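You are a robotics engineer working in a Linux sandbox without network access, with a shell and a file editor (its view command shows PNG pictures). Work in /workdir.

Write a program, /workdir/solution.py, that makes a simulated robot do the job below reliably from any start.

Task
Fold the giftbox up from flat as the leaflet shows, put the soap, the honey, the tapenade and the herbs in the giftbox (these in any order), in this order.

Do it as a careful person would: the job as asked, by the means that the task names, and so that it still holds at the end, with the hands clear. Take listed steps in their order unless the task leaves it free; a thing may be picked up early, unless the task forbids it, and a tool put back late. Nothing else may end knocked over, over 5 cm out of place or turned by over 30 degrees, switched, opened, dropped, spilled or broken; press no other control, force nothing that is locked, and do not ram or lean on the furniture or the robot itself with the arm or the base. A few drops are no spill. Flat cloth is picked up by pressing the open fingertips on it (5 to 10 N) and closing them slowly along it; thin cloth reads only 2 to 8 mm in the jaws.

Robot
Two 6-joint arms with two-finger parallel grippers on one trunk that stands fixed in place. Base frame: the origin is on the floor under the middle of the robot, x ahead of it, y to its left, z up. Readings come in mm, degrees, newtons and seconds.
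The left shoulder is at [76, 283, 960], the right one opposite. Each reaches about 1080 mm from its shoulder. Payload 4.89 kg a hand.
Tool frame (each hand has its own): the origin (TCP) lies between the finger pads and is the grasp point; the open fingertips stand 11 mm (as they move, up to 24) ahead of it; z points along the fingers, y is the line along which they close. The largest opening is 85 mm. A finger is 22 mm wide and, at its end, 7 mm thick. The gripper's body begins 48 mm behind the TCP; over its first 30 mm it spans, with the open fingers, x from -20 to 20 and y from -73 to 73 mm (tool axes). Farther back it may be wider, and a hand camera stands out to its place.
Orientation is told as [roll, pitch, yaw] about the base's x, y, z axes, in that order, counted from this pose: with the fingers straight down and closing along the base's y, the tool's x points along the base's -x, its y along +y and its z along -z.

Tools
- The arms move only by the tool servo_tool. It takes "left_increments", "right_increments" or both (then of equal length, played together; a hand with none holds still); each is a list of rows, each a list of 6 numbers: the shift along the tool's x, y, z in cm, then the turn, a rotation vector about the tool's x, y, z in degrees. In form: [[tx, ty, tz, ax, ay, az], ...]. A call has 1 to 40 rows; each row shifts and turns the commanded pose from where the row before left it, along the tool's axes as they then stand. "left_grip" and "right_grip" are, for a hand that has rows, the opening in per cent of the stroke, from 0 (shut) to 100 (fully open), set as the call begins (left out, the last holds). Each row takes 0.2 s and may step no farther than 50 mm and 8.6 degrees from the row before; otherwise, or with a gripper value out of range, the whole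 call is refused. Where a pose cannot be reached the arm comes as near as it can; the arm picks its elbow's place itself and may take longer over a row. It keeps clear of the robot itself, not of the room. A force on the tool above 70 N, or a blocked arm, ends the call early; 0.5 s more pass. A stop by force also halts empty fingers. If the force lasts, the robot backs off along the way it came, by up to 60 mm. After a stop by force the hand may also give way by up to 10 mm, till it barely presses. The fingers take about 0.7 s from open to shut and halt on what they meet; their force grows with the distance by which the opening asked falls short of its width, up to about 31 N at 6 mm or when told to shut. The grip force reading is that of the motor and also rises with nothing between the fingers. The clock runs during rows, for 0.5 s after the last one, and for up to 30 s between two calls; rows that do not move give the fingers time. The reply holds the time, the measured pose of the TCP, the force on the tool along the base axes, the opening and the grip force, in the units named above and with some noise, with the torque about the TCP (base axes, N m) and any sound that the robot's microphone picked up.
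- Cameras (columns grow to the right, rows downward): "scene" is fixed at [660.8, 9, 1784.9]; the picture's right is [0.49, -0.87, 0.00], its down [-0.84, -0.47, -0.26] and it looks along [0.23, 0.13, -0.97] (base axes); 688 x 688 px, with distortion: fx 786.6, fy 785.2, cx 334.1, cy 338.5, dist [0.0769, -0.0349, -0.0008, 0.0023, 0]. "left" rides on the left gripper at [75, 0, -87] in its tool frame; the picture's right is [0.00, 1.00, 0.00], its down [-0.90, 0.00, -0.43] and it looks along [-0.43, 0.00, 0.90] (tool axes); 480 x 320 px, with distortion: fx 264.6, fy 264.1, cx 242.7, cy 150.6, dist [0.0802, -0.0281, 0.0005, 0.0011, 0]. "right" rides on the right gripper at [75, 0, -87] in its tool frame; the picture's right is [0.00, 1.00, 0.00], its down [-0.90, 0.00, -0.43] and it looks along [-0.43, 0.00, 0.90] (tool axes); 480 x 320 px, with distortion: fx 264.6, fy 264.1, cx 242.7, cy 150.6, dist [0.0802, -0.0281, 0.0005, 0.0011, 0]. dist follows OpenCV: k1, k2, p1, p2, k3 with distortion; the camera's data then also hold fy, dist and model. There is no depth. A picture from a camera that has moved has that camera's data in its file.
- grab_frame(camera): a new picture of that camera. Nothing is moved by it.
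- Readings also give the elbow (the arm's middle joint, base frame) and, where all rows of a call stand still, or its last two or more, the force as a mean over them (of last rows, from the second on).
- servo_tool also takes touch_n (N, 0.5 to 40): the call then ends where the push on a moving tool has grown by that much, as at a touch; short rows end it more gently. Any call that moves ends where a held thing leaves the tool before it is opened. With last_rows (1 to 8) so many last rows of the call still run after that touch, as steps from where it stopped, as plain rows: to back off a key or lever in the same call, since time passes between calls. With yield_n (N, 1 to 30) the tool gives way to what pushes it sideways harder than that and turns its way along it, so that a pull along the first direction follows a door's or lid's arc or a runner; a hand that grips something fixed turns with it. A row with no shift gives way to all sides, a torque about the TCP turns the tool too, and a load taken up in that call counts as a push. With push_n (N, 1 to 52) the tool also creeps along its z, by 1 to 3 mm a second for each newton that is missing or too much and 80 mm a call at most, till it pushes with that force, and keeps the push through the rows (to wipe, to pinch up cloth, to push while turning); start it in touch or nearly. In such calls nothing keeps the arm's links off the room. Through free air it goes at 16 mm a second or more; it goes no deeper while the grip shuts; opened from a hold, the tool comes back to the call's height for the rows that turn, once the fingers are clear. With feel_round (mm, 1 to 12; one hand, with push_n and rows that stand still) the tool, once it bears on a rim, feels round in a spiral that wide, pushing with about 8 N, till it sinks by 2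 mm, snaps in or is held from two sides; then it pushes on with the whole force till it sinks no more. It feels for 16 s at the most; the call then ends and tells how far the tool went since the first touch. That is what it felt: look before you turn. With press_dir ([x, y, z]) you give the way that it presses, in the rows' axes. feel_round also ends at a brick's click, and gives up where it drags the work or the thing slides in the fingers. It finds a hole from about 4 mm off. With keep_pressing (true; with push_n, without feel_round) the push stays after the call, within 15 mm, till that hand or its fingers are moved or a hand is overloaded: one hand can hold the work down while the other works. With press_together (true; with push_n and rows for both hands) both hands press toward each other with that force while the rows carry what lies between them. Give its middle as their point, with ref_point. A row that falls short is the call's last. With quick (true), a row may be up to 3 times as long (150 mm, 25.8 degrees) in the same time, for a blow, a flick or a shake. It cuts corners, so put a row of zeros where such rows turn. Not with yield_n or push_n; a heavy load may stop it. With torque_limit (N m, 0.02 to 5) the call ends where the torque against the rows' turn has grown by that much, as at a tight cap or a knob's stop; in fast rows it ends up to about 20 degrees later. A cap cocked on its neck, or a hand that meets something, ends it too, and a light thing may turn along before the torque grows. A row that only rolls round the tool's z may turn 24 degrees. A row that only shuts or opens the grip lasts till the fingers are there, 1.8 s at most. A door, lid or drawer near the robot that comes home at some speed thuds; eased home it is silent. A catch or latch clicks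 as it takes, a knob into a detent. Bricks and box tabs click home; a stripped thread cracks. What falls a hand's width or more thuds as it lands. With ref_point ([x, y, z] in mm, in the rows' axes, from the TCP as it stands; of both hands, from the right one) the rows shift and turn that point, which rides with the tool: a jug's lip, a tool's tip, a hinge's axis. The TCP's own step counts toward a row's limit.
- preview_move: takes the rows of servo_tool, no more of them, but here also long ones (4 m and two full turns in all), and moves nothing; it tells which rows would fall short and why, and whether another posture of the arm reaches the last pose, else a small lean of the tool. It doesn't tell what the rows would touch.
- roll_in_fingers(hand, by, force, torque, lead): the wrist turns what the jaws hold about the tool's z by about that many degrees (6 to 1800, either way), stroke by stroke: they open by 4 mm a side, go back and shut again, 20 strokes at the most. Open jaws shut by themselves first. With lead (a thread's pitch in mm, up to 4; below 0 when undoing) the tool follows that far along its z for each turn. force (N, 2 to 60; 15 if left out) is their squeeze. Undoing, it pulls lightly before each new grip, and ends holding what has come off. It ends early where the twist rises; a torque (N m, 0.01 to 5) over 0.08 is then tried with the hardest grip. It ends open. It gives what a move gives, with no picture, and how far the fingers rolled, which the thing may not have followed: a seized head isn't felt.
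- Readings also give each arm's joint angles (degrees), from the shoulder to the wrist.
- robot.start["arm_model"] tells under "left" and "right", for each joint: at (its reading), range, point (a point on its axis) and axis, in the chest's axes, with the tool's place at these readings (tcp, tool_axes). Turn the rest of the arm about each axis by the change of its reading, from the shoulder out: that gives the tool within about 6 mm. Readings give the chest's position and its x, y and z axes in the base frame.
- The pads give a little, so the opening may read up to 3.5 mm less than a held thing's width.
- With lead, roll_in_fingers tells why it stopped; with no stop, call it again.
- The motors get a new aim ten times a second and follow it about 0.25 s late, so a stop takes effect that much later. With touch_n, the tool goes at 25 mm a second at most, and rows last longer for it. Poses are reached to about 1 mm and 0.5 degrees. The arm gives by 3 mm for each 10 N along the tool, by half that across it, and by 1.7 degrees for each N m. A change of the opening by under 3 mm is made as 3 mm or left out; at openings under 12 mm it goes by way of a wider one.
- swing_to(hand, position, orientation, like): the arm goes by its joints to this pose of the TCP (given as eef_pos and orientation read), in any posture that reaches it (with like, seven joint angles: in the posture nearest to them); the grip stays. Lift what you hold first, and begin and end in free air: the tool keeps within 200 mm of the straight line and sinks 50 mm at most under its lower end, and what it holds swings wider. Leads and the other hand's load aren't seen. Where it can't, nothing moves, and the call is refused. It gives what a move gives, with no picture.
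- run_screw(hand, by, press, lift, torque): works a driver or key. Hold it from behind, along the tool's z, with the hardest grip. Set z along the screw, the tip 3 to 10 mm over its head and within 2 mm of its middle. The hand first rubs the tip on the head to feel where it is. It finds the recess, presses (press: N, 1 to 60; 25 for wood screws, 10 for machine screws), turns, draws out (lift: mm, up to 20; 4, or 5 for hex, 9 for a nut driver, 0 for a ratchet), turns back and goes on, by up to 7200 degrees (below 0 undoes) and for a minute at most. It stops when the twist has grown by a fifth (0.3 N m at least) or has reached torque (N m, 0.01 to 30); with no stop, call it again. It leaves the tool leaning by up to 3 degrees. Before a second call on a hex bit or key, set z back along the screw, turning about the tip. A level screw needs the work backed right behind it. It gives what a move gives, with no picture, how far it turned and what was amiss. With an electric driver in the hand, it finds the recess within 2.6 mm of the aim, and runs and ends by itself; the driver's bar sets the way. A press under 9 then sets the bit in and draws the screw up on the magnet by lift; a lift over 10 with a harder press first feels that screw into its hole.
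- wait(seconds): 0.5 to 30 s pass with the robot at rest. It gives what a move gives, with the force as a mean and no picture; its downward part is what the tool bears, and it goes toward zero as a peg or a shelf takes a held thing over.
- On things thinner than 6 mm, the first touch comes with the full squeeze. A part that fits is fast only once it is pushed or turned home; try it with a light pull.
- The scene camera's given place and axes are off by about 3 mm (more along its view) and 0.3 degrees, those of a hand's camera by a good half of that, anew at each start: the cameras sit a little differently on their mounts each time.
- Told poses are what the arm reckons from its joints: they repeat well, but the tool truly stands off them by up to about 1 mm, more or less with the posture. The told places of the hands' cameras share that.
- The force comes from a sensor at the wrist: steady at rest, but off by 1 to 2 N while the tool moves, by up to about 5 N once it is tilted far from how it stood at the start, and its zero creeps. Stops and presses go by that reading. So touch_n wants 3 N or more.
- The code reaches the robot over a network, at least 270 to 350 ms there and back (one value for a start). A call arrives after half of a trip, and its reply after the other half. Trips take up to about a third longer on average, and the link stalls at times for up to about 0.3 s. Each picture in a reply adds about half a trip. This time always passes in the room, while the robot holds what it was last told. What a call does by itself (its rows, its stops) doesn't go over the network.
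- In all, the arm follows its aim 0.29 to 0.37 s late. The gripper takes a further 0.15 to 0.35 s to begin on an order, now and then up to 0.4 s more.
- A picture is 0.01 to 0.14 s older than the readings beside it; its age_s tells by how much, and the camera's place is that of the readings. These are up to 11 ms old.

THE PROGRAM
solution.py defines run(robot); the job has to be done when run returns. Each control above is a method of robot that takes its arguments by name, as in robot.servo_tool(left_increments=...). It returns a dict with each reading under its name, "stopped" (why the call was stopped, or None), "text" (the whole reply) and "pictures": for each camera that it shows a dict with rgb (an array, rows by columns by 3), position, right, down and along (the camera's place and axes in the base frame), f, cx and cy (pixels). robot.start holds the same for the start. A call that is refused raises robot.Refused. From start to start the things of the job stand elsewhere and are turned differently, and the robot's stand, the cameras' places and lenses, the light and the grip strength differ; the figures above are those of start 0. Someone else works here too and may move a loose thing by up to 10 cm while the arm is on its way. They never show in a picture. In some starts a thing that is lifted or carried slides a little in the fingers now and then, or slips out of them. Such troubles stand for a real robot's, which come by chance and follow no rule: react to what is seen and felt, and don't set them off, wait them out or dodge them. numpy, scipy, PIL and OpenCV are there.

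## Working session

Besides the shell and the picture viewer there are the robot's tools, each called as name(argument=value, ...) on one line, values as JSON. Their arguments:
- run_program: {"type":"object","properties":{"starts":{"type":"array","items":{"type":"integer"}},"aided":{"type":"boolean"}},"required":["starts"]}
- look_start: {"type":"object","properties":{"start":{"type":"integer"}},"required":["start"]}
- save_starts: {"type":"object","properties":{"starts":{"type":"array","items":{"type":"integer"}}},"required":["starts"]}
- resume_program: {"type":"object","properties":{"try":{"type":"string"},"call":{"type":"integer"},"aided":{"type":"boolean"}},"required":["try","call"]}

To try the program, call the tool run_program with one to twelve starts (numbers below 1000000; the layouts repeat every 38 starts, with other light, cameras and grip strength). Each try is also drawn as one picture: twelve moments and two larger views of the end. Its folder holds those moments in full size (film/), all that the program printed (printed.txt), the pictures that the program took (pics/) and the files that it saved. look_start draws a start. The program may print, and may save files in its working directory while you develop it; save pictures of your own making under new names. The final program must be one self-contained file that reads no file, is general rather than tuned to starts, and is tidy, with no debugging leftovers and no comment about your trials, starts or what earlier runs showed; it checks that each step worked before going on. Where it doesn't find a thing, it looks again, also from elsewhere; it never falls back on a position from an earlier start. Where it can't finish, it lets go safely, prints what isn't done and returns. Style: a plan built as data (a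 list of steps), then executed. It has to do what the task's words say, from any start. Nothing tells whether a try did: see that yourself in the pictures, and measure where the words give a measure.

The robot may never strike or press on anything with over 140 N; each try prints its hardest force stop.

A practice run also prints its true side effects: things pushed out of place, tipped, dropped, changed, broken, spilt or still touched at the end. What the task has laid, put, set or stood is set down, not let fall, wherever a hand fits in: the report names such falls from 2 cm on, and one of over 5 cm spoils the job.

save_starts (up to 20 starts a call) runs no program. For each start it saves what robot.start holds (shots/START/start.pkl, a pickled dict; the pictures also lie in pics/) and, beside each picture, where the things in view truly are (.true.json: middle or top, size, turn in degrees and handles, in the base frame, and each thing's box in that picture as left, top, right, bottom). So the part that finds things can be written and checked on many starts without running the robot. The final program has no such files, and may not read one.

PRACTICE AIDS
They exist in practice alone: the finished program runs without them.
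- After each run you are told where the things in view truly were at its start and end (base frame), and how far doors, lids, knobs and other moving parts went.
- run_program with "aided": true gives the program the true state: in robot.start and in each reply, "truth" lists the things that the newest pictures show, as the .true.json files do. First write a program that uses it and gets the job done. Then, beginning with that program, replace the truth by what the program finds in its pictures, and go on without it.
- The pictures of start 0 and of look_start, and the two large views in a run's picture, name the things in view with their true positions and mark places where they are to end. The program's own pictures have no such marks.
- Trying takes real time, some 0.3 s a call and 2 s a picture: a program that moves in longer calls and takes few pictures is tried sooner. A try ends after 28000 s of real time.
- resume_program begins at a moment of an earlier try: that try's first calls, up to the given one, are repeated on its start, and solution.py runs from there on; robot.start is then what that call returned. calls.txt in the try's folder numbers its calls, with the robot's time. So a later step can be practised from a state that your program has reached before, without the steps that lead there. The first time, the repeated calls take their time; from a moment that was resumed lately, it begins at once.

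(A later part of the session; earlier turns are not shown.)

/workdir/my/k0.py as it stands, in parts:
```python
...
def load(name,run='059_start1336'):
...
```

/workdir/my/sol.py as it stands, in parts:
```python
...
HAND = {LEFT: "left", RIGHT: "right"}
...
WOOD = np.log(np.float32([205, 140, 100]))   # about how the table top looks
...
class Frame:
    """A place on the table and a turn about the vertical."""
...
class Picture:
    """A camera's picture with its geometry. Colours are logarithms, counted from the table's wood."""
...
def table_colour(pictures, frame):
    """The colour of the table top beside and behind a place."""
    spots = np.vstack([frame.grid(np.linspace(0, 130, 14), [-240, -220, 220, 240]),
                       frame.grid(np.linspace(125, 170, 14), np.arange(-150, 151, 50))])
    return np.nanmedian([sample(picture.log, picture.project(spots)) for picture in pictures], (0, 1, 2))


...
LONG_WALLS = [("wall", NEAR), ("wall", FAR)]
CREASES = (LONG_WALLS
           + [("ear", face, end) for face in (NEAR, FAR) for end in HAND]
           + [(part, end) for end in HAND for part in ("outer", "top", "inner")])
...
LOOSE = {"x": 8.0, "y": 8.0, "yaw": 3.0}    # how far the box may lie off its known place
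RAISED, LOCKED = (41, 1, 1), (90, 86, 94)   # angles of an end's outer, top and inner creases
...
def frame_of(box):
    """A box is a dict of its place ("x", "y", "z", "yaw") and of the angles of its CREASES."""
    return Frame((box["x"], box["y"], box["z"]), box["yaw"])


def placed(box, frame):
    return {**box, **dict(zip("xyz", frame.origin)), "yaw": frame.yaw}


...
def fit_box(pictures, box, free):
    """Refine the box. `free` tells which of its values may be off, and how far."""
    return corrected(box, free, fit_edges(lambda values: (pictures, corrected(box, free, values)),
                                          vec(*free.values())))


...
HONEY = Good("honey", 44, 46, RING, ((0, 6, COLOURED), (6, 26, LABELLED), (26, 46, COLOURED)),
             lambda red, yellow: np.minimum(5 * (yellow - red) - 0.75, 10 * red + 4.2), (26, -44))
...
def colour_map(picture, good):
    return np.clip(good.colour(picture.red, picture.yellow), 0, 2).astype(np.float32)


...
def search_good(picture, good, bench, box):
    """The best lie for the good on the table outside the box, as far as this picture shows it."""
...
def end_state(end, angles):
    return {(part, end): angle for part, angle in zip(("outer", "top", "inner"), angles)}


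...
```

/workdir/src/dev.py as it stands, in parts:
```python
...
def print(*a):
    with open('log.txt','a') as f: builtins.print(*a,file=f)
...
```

View /workdir/my/n1.png

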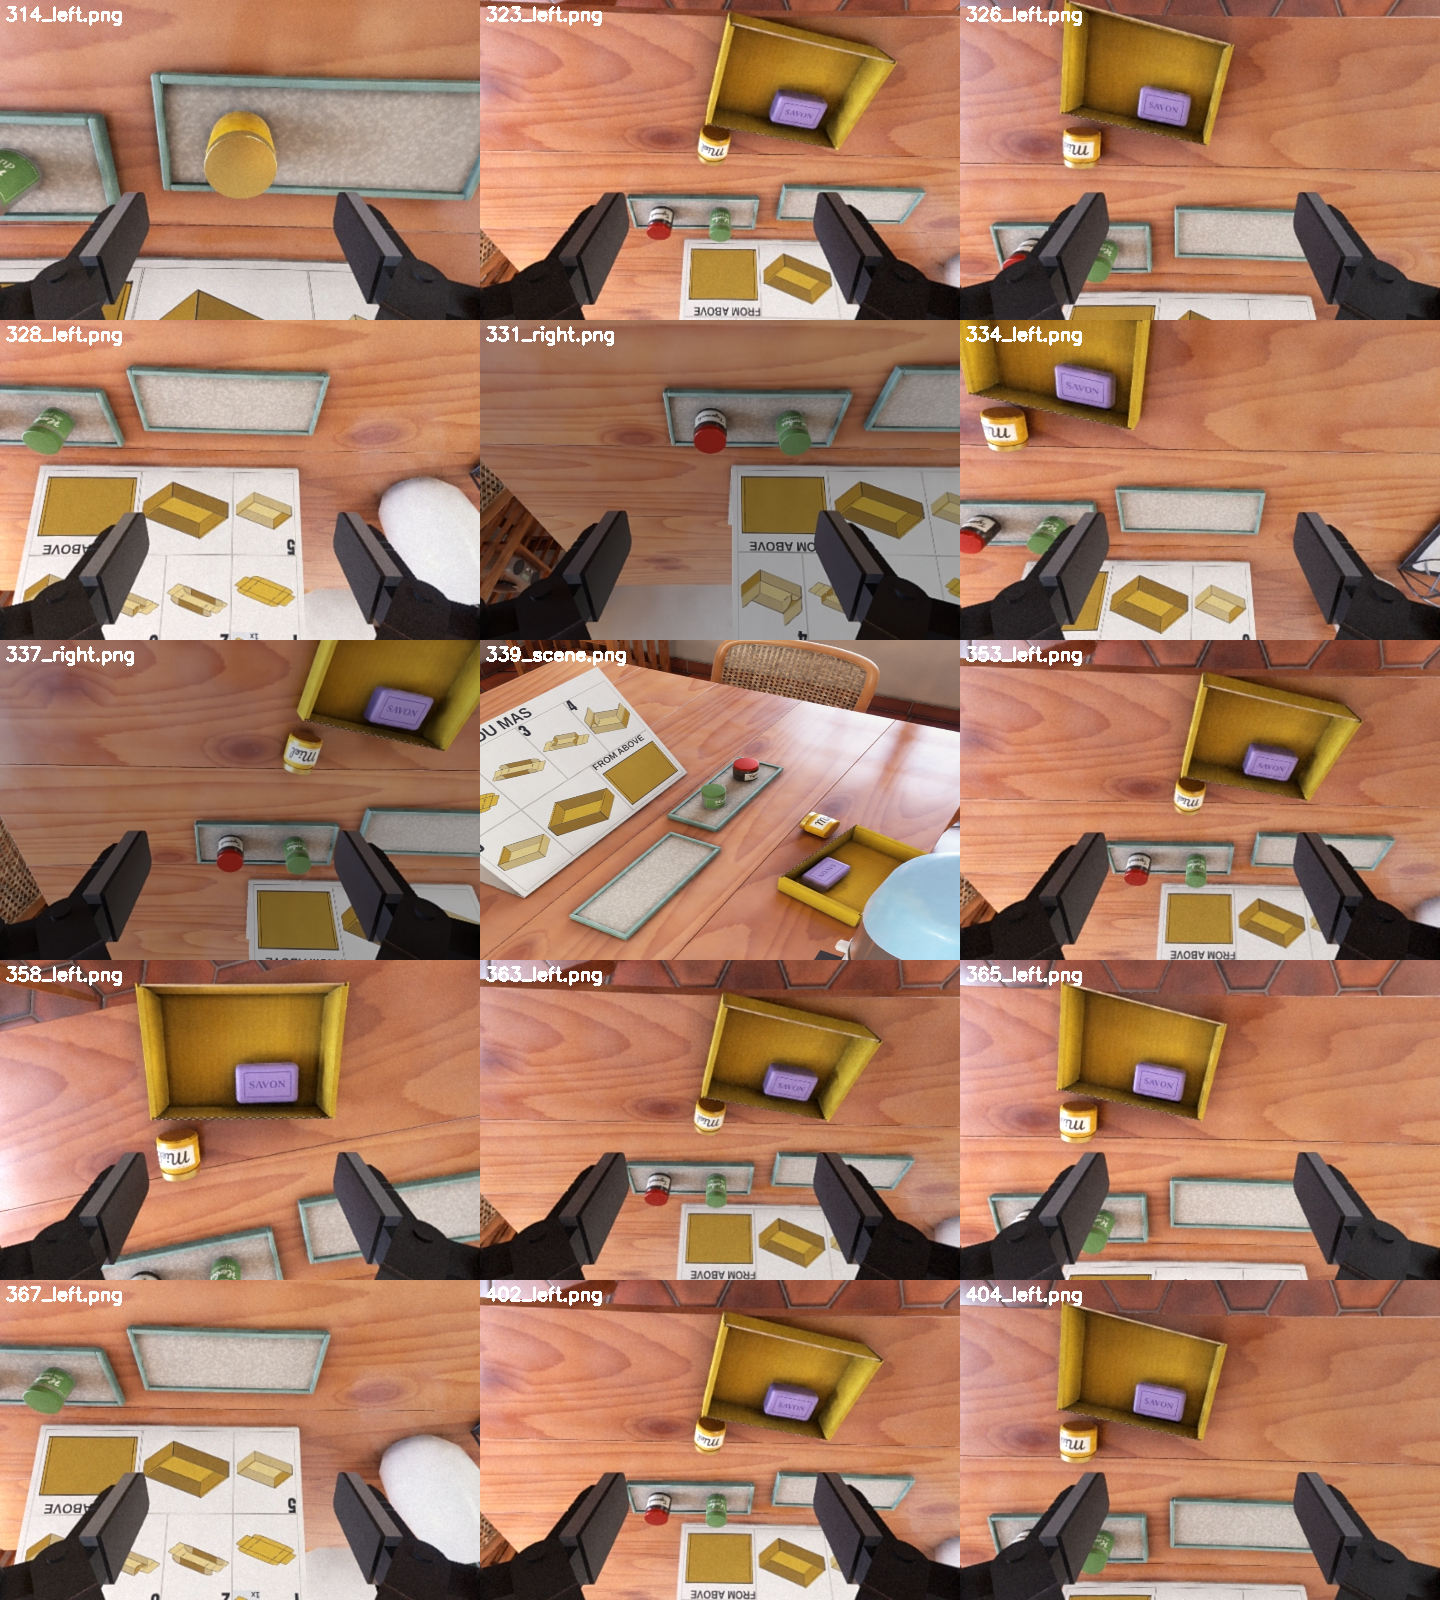

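```bash
cd /workdir/my && cat > n0.py <<'E'
import json,glob,cv2,numpy as np,sol
from sol import *
np.set_printoptions(precision=2,suppress=True,linewidth=200)
def raw(run,n):
    f=glob.glob(f'/workdir/runs/{run}/pics/{n:03d}_*.png')[0]
    d=json.load(open(f[:-3]+'json'));d['rgb']=cv2.imread(f)[...,::-1];d['cam']=f.split('_')[-1][:-4];return d
E
grep -n "def find_blank" -A75 ../src/d_fold.py; sed -n 400,445p ../src/d_fold.py
```

```text
207:def find_blank(job):
208-    first = Picture(job.arms.robot.start["pictures"]["scene"])
209-    flat = placed(dict.fromkeys(CREASES, 0.0), Frame(WORK_AREA, 0))
210-    job.box = spot_box(chain([first], overviews(job)), flat, WORK_AREA[2] + vec(-40, 0, 40))
211-    side = nearer_hand(job.box)
212-    park(job, -side)
213-    survey(job, side)
214-
215-
216-def find_bench(job):
217-    """Find the table's front edge, first roughly and then finely, with one hand's camera or the other's."""
218-    for side, aside in ((LEFT, 0), (RIGHT, 100), (LEFT, 100)):
219-        park(job, -side)
220-        edge = Frame((min(job.box["x"], WORK_AREA[0]) - 135, WORK_Y, job.box["z"]), 0)
221-        for distance, reach, step in ((360, 110, 2), (300, 25, 0.7)):
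222-            if edge:
223-                picture = view(job, side, Frame(edge.point(side * aside * Y), edge.yaw), distance, -13)
224-                edge = find_table_edge(picture, edge, reach, step)
225-        if edge:
226-            job.bench = Frame(edge.point(WORK_INSET * X), edge.yaw)
227-            return
228-    raise Trouble("the table's edge is not to be seen")
229-
230-
231-def slide_to_edge(job):
232-    slide(job, job.bench, 22)
233-
234-
235-def calibrate(job, side):
236-    """Learn how a hand's camera sits on its mount and sees colours, with the flat blank as the target."""
237-    park(job, -side)
238-    place = job.frame.origin
239-    pictures = [view(job, side, Frame(place, turn), distance, tilt)
240-                for turn, distance, tilt in ((85, 360, -5), (0, 260, 0), (-85, 360, -5), (0, 370, 10))]
241-    mount = fit_mount(pictures, job.box)
242-    pictures = [picture.remounted(mount) for picture in pictures]
243-    box = fit_box(pictures, job.box, LOOSE)
244-    expect(min(edge_evidence([picture], box).mean() for picture in pictures) > 0.6, "the views disagree")
245-    job.box, job.arms.mounts[HAND[side]] = box, mount
246-    job.arms.woods[HAND[side]] = WOOD + table_colour(pictures, job.frame)
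247-
248-
249-def fold_near_wall(job):
250-    """Scoop the overhanging long wall up and bend it well over, so that it springs back upright."""
251-    slide(job, job.bench, 28)
252-    pin(job, LEFT, (20, 20), rot(X, -40), (0, 7, SHUT_TIP))
253-    frame, lean, tip = job.frame, rot(Y, -35) @ rot(Z, 90), (0, -7, SHUT_TIP)
254-
255-    def at(angle):
256-        up = vec(-cos(angle), 0, sin(angle))
257-        if angle < 55:
258-            return frame.pose(vec(8 - HALF_WIDTH, 0, -11.5) + WALL_HEIGHT * up, lean, tip)
259-        return against(frame, vec(-HALF_WIDTH, 0, CARD / 2) + 29 * up, vec(-sin(angle), 0, -cos(angle)), lean)
260-
261-    job.arms.move(RIGHT, [frame.pose(spot, lean, tip) for spot in ((-130, 0, 80), (-120, 0, -22))], grip=0)
262-    job.arms.move(RIGHT, [frame.pose((-97, 0, -22), lean, tip), *map(at, np.linspace(0, 150, 13))],
263-                  step=15, rest=3)
264-    job.arms.move(RIGHT, [*map(at, np.linspace(150, 55, 6)), frame.pose((-110, 0, 40), lean, tip)], step=20)
265-    job.arms.shift(RIGHT, 100 * Z)
266-    job.box["wall", NEAR] = LEANING
267-    park(job, LEFT)
268-    survey(job, RIGHT, [{("wall", NEAR): angle} for angle in range(0, 101, 5)])
269-    expect(job.box["wall", NEAR] > 65, "the long wall did not stay up")
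270-
271-
272-def turn_round(job):
273-    """Spin the box by half a turn, so that the other long wall overhangs the table."""
274-    if job.box["wall", FAR] < 60:
275-        lead_by_wall(job, NEAR, Frame(job.bench.origin, job.bench.yaw - 180))
276-    expect(job.box["wall", FAR] > 60, "the giftbox did not turn")
277-
278-
279-def fold_ears(job, end):
280-    """Swing both ears of one end in, far enough that they spring back square."""
281-    pin_for_end(job, end)
282-    frame = job.frame
            play([tuck(9, 1, (pad, 5)), tuck(12, 0.3, (pad, 5))], 30)
            break
    arms.grip(end, 80)
    return 95 if rolled else max(bend, 45)


def close_end(job, end):
    """Roll one end wall in, and see that it stays so."""
    slide(job, job.bench, 28)
    if job.box["outer", end] < 32:
        raise_end(job, end)
    if is_locked(job.box, -end):
        pin_for_end(job, end)
    else:
        pin_by_ears(job, -end)
    job.arms.clicks = 0
    bend = roll_end(job, end)
    job.box.update({**end_state(end, LOCKED), **dict.fromkeys(LONG_WALLS, 88.0)})
    park(job, end)
    job.arms.shift(-end, 130 * Z)
    survey(job, -end, open_states(end, 0, bend))
    expect(is_locked(job.box, end), "the end wall sprang open again")


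def press_tabs(job, end):
    """Press down on the rolled end wall, a little harder each time, until both of its tabs have clicked."""
    frame, arms, side = job.frame, job.arms, -end
    for across_box in (0, 25, -20):
        if arms.clicks >= 2:
            break
        top = vec(across_box, end * EAR_CREASE, WALL_HEIGHT)
        park(job, end)
        arms.move(side, [frame.pose(top + height * Z) for height in (70, 12)], grip=0)
        expect(arms.shift(side, -20 * Z, step=2, touch=4) == "touch", "the finger missed the end wall")
        for _ in range(8):
            if arms.clicks < 2 and arms.force(side)[2] < 40:
                arms.shift(side, 3 * PRESS, rest=2)
        arms.move(side, [frame.pose(top + 70 * Z)])
    expect(arms.clicks >= 2, "the tabs did not click home")


def slide_back(job):
    """Put the box well on the table again, square to its edge."""
    slide(job, Frame(job.bench.point(60 * X), job.bench.yaw), 15)
```

```bash
cd /workdir/my && cat >> n0.py <<'E'
def case4009():
    run='064_start4009'
    box=placed(dict.fromkeys(CREASES,90.0),Frame((670,54,764.5),-13))
    for e in HAND: box.update(end_state(e,LOCKED))
    box.update(dict.fromkeys(LONG_WALLS,88.0))
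    woods={}
    bench=Frame((615,50,764.5),0)
    for cam,ns in (('left',(44,47,49,52)),('right',(56,58,61,63))):
        woods[cam]=WOOD+table_colour([Picture(raw(run,n)) for n in ns],bench)
    def P(n):
        d=raw(run,n);return Picture(d,woods.get(d['cam'],WOOD))
    box=fit_box([P(323),P(326)],box,LOOSE)
    return P,box,bench
E
cat > n1.py <<'E'
from n0 import *
P,box,bench=case4009();print(frame_of(box).origin,box['yaw'])
_f=sol.fit_good
def fg(*a):
    l=_f(*a);print('   fit',frame_of(l).origin,'yaw %.0f tip %d m %.2f'%(l['yaw'],l['tip'],l['match']));return l
sol.fit_good=fg
ims=[]
for n in (334,337,339,341,344,347,350,358,326):
    p=P(n);print(n);l=search_good(p,HONEY,bench,box);print(' ->',l['match'])
    ims.append(cv2.resize(np.uint8(np.clip(colour_map(p,HONEY),0,2)*127),(480,320)))
cv2.imwrite('n2.png',np.vstack([np.hstack(ims[i:i+3]) for i in range(0,9,3)]))
E
python3 -W ignore n1.py
```

```text
[668.59  52.96 764.5 ] -13.567444175347525
334
   fit [703.    5.  772.5] yaw -103 tip 90 m 0.72
   fit [1092.    31.5  772.5] yaw 34 tip 90 m 0.75
 -> 0.0
337
   fit [1070.5  -47.   772.5] yaw 62 tip 90 m 0.75
   fit [1069.03   10.73  772.5 ] yaw 250 tip 90 m 0.72
   fit [693.5 -26.  772.5] yaw -101 tip 90 m 0.75
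 -> 0.0
339
   fit [702.71  20.27 772.5 ] yaw 76 tip 90 m 0.69
   fit [1071.5  -48.   772.5] yaw 0 tip 0 m 0.65
   fit [653.  142.  772.5] yaw 0 tip 0 m 0.69
 -> 0.0
341
   fit [1068.   -47.   772.5] yaw 99 tip 90 m 0.73
   fit [703.    6.  772.5] yaw -99 tip 90 m 0.64
   fit [1070.     0.   772.5] yaw -80 tip 90 m 0.82
 -> 0.0
344
   fit [1073.54  -70.42  772.5 ] yaw 290 tip 90 m 0.68
   fit [1077.5  -28.   772.5] yaw 0 tip 0 m 0.64
   fit [760.5 -37.5 772.5] yaw -12 tip 90 m 0.74
 -> 0.73566854
347
   fit [1068.   -65.   772.5] yaw 122 tip 90 m 0.71
   fit [1069.     8.   772.5] yaw 60 tip 90 m 0.69
   fit [695.5 -12.5 772.5] yaw 74 tip 90 m 0.72
 -> 0.0
350
   fit [1075.5  -62.   772.5] yaw 0 tip 0 m 0.62
   fit [1076.    14.   772.5] yaw 0 tip 0 m 0.59
   fit [758.5 -43.  772.5] yaw -10 tip 90 m 0.82
 -> 0.8243715
358
   fit [696.  -21.  772.5] yaw -100 tip 90 m 0.61
 -> 0.0
326
   fit [1047.   -55.   772.5] yaw 115 tip 90 m 0.60
   fit [1049.     2.5  772.5] yaw 120 tip 90 m 0.62
   fit [703.5   8.5 772.5] yaw -100 tip 90 m 0.64
 -> 0.0
```

View /workdir/my/n2.png

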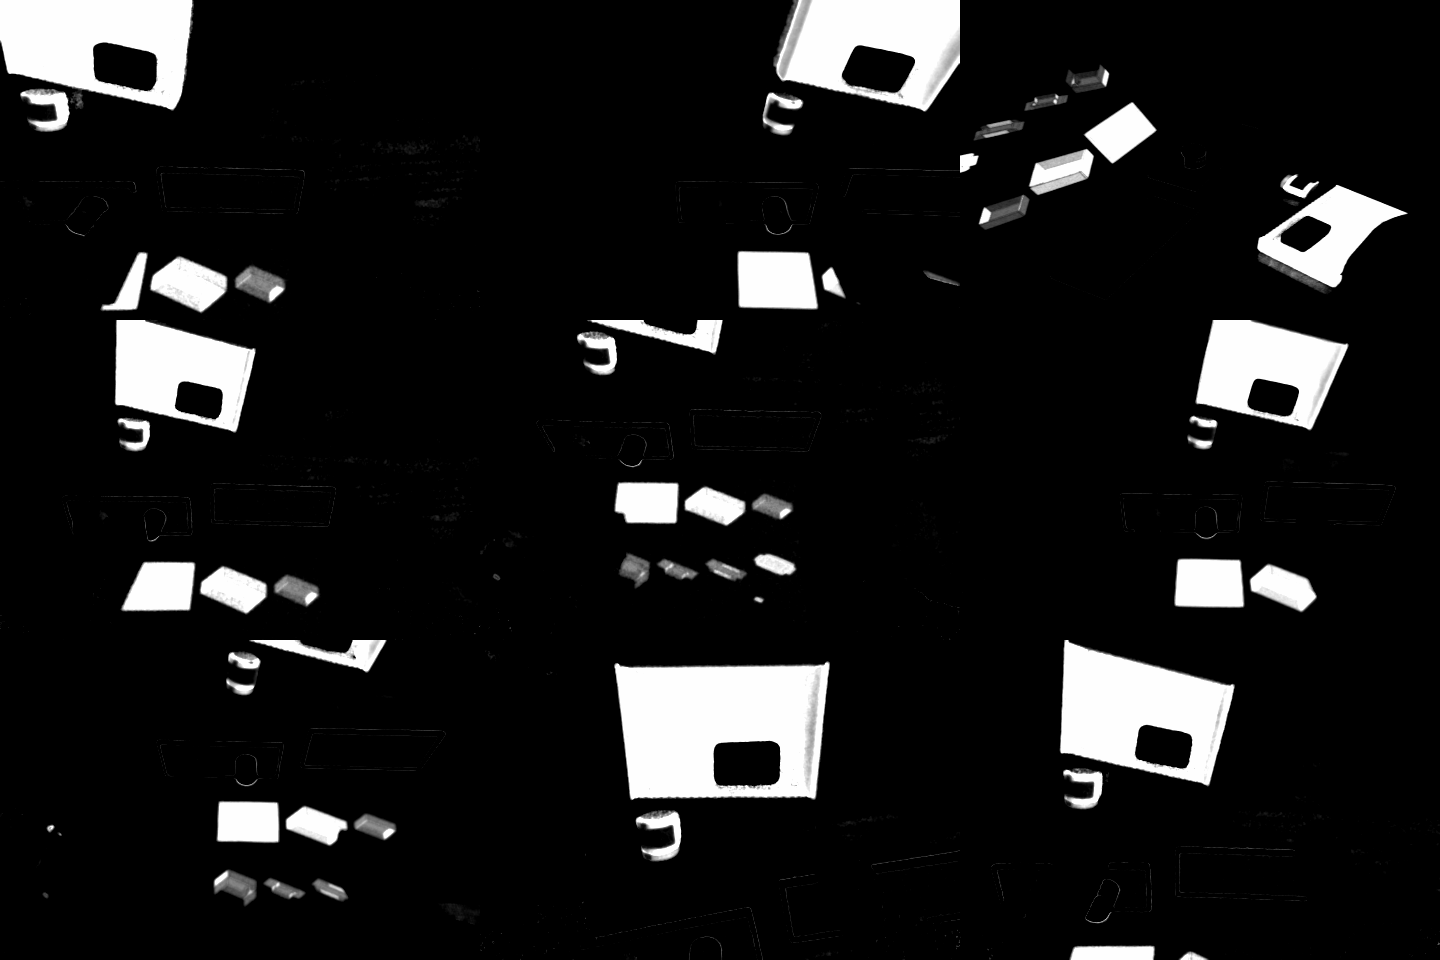

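```bash
cd /workdir && cp -r src my/src_bak_064 && grep -h "BENCH" runs/06*/log.txt | head; python3 - <<'E'
import glob,json,numpy as np
for f in sorted(glob.glob('/workdir/shots/*/pics/*scene.true.json'),key=lambda f:int(f.split('/')[3]))[:40]:
    t=json.load(open(f));t=t.get('things',t) if isinstance(t,dict) else t
    if f.split('/')[3]=='0':
        for x in t: print({k:v for k,v in x.items() if k in('name','centre','size','yaw','foot_top_z')})
    T={x['name']:x for x in t}
    print(f.split('/')[3],*['%s %s'%(n[:7],np.round(T[n]['centre']).astype(int)) for n in T if not n.startswith('giftbox ')])
E
```

```text
  BENCH [677.5  49.8 763.6] -1.1999999999999915
  BENCH [679.4  49.4 767.3] -1.2699999999999916
  BENCH [680.6  50.3 766.1] -0.9799999999999913
  BENCH [680.5  49.5 764.2] -0.7999999999999912
  BENCH [679.2  49.3 763. ] -1.1999999999999915
{'name': 'giftbox', 'centre': [806.0, 87.0, 766.0], 'size': [181.0, 122.0, 2.0], 'yaw': -96.0, 'foot_top_z': [765.0, 767.0]}
{'name': 'soap', 'centre': [1000.0, 225.0, 786.0], 'size': [65.0, 40.0, 26.0], 'yaw': -74.0, 'foot_top_z': [773.0, 799.0]}
{'name': 'giftbox inside', 'size': [142.0, 96.0], 'yaw': -96.0}
{'name': 'honey', 'centre': [997.0, 335.0, 796.0], 'size': [44.0, 44.0, 46.0], 'yaw': -89.0, 'foot_top_z': [773.0, 819.0]}
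{'name': 'tapenade', 'centre': [986.0, -142.0, 796.0], 'size': [44.0, 44.0, 46.0], 'yaw': -91.0, 'foot_top_z': [773.0, 819.0]}
{'name': 'herbs', 'centre': [988.0, -32.0, 798.0], 'size': [39.0, 39.0, 50.0], 'yaw': -91.0, 'foot_top_z': [773.0, 823.0]}
{'name': 'giftbox left front ear', 'centre': [737.0, 210.0, 766.0]}
{'name': 'giftbox left inner wall', 'centre': [823.0, 248.0, 766.0]}
{'name': 'giftbox left wall top', 'centre': [820.0, 224.0, 766.0]}
{'name': 'giftbox left outer wall', 'centre': [818.0, 200.0, 766.0]}
{'name': 'giftbox right front ear', 'centre': [713.0, -18.0, 766.0]}
{'name': 'giftbox front wall', 'centre': [723.0, 96.0, 766.0]}
{'name': 'giftbox right inner wall', 'centre': [789.0, -73.0, 766.0]}
{'name': 'giftbox right wall top', 'centre': [792.0, -49.0, 766.0]}
{'name': 'giftbox left back ear', 'centre': [899.0, 193.0, 766.0]}
{'name': 'giftbox right outer wall', 'centre': [794.0, -25.0, 766.0]}
0 giftbox [806  87 766] soap [1000  225  786] honey [997 335 796] tapenad [ 986 -142  796] herbs [988 -32 798]
1 giftbox [786 229 766] soap [993 262 786] honey [996 372 796] tapenad [986 -92 796] herbs [988  18 798]
2 giftbox [730 195 766] soap [948 257 786] honey [940 367 796] tapenad [936 -92 796] herbs [938  18 798]
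3 giftbox [812 113 766] soap [995 256 786] honey [996 366 796] tapenad [986 -92 796] herbs [988  18 798]
4 giftbox [783  53 766] soap [993 158 786] honey [995 268 796] tapenad [ 982 -191  796] herbs [995 -82 798]
5 giftbox [722  27 766] soap [892 220 786] honey [907 329 796] tapenad [ 934 -143  796] herbs [942 -33 798]
6 giftbox [817  31 766] soap [999 174 786] honey [995 284 796] tapenad [ 986 -192  796] herbs [988 -82 798]
7 giftbox [787  31 766] soap [993 208 786] honey [995 318 796] tapenad [ 972 -140  796] herbs [967 -30 798]
8 giftbox [778  27 766] soap [993 158 786] honey [995 268 796] tapenad [ 946 -188  796] herbs [969 -80 798]
9 giftbox [794  12 766] soap [989 161 786] honey [984 271 796] tapenad [ 991 -190  796] herbs [985 -81 798]
10 giftbox [819 107 766] soap [996 164 786] honey [995 274 796] tapenad [ 986 -192  796] herbs [988 -82 798]
11 giftbox [697  65 766] soap [921 167 786] honey [919 277 796] tapenad [ 918 -192  796] herbs [932 -83 798] gift tr [ 925 -133  771]
12 giftbox [780  24 766] soap [993 158 786] honey [995 268 796] tapenad [ 979 -192  796] herbs [994 -83 798]
13 giftbox [778   1 766] soap [995 160 786] honey [997 270 796] tapenad [1031 -247  796] herbs [ 921 -238  798]
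14 giftbox [796  95 766] soap [993 158 786] honey [995 268 796] tapenad [ 986 -192  796] herbs [988 -82 798]
15 giftbox [706  57 766] soap [938 168 786] honey [937 278 796] tapenad [ 936 -192  796] herbs [938 -82 798]
16 giftbox [761 229 766] soap [984 270 786] honey [984 380 796] tapenad [986 -92 796] herbs [988  18 798]
17 giftbox [777 144 766] soap [976 262 786] honey [987 371 796] tapenad [986 -92 796] herbs [988  18 798]
18 giftbox [759  13 766] soap [903 224 786] honey [903 334 796] tapenad [ 936 -142  796] herbs [938 -32 798]
19 giftbox [731  15 766] soap [915 248 786] honey [911 138 796] tapenad [ 936 -142  796] herbs [938 -32 798]
20 giftbox [796 147 766] soap [993 208 786] honey [995 318 796] tapenad [961 -81 796] herbs [991  25 798]
21 giftbox [756 144 766] soap [937 261 786] honey [934 371 796] tapenad [936 -92 796] herbs [938  18 798]
22 giftbox [743 169 766] soap [928 208 786] honey [919 318 796] tapenad [ 903 -149  796] herbs [902 -39 798]
23 giftbox [714   5 766] soap [941 160 786] honey [934 270 796] tapenad [ 936 -192  796] herbs [938 -82 798] gift tr [938 210 771]
24 giftbox [752 115 766] soap [935 192 786] honey [944  82 796] tapenad [ 927 -192  796] herbs [917 -82 798] gift tr [ 922 -132  771]
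25 giftbox [794  63 766] soap [988 169 786] honey [965 277 796] tapenad [ 979 -192  796] herbs [972 -82 798]
26 giftbox [773  34 766] soap [993 158 786] honey [995 268 796] tapenad [ 986 -192  796] herbs [988 -82 798]
27 giftbox [761  79 766] soap [931 169 786] honey [917 278 796] tapenad [ 936 -192  796] herbs [938 -82 798]
28 giftbox [813  90 766] soap [990 146 786] honey [992 256 796] tapenad [ 986 -192  796] herbs [988 -82 798]
29 giftbox [804  48 766] soap [992 170 786] honey [997 280 796] tapenad [ 986 -192  796] herbs [988 -82 798]
30 giftbox [774 -14 766] soap [943 158 786] honey [945 268 796] tapenad [ 936 -192  796] herbs [938 -82 798]
31 giftbox [813 -43 766] soap [996 160 786] honey [984 269 796] tapenad [ 986 -192  796] herbs [988 -82 798] gift tr [ 987 -132  771]
32 giftbox [720  76 766] soap [949 207 786] honey [945 317 796] tapenad [ 950 -173  796] herbs [933 -64 798]
33 giftbox [816 176 766] soap [993 208 786] honey [986 318 796] tapenad [ 907 -197  796] herbs [1017 -208  798]
34 giftbox [753  46 766] soap [945 157 786] honey [949 267 796] tapenad [ 951 -189  796] herbs [972 -81 798]
35 giftbox [780 220 766] soap [960 258 786] honey [943 366 796] tapenad [979 -92 796] herbs [983  18 798]
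36 giftbox [755 -12 766] soap [943 158 786] honey [945 268 796] tapenad [ 936 -192  796] herbs [938 -82 798]
37 giftbox [775  44 766] soap [993 162 786] honey [1001  271  796] tapenad [ 971 -192  796] herbs [984 -83 798]
38 giftbox [806  87 766] soap [1000  224  786] honey [998 334 796] tapenad [ 986 -142  796] herbs [988 -32 798]
39 giftbox [786 229 766] soap [993 262 786] honey [996 372 796] tapenad [986 -92 796] herbs [988  18 798]
```

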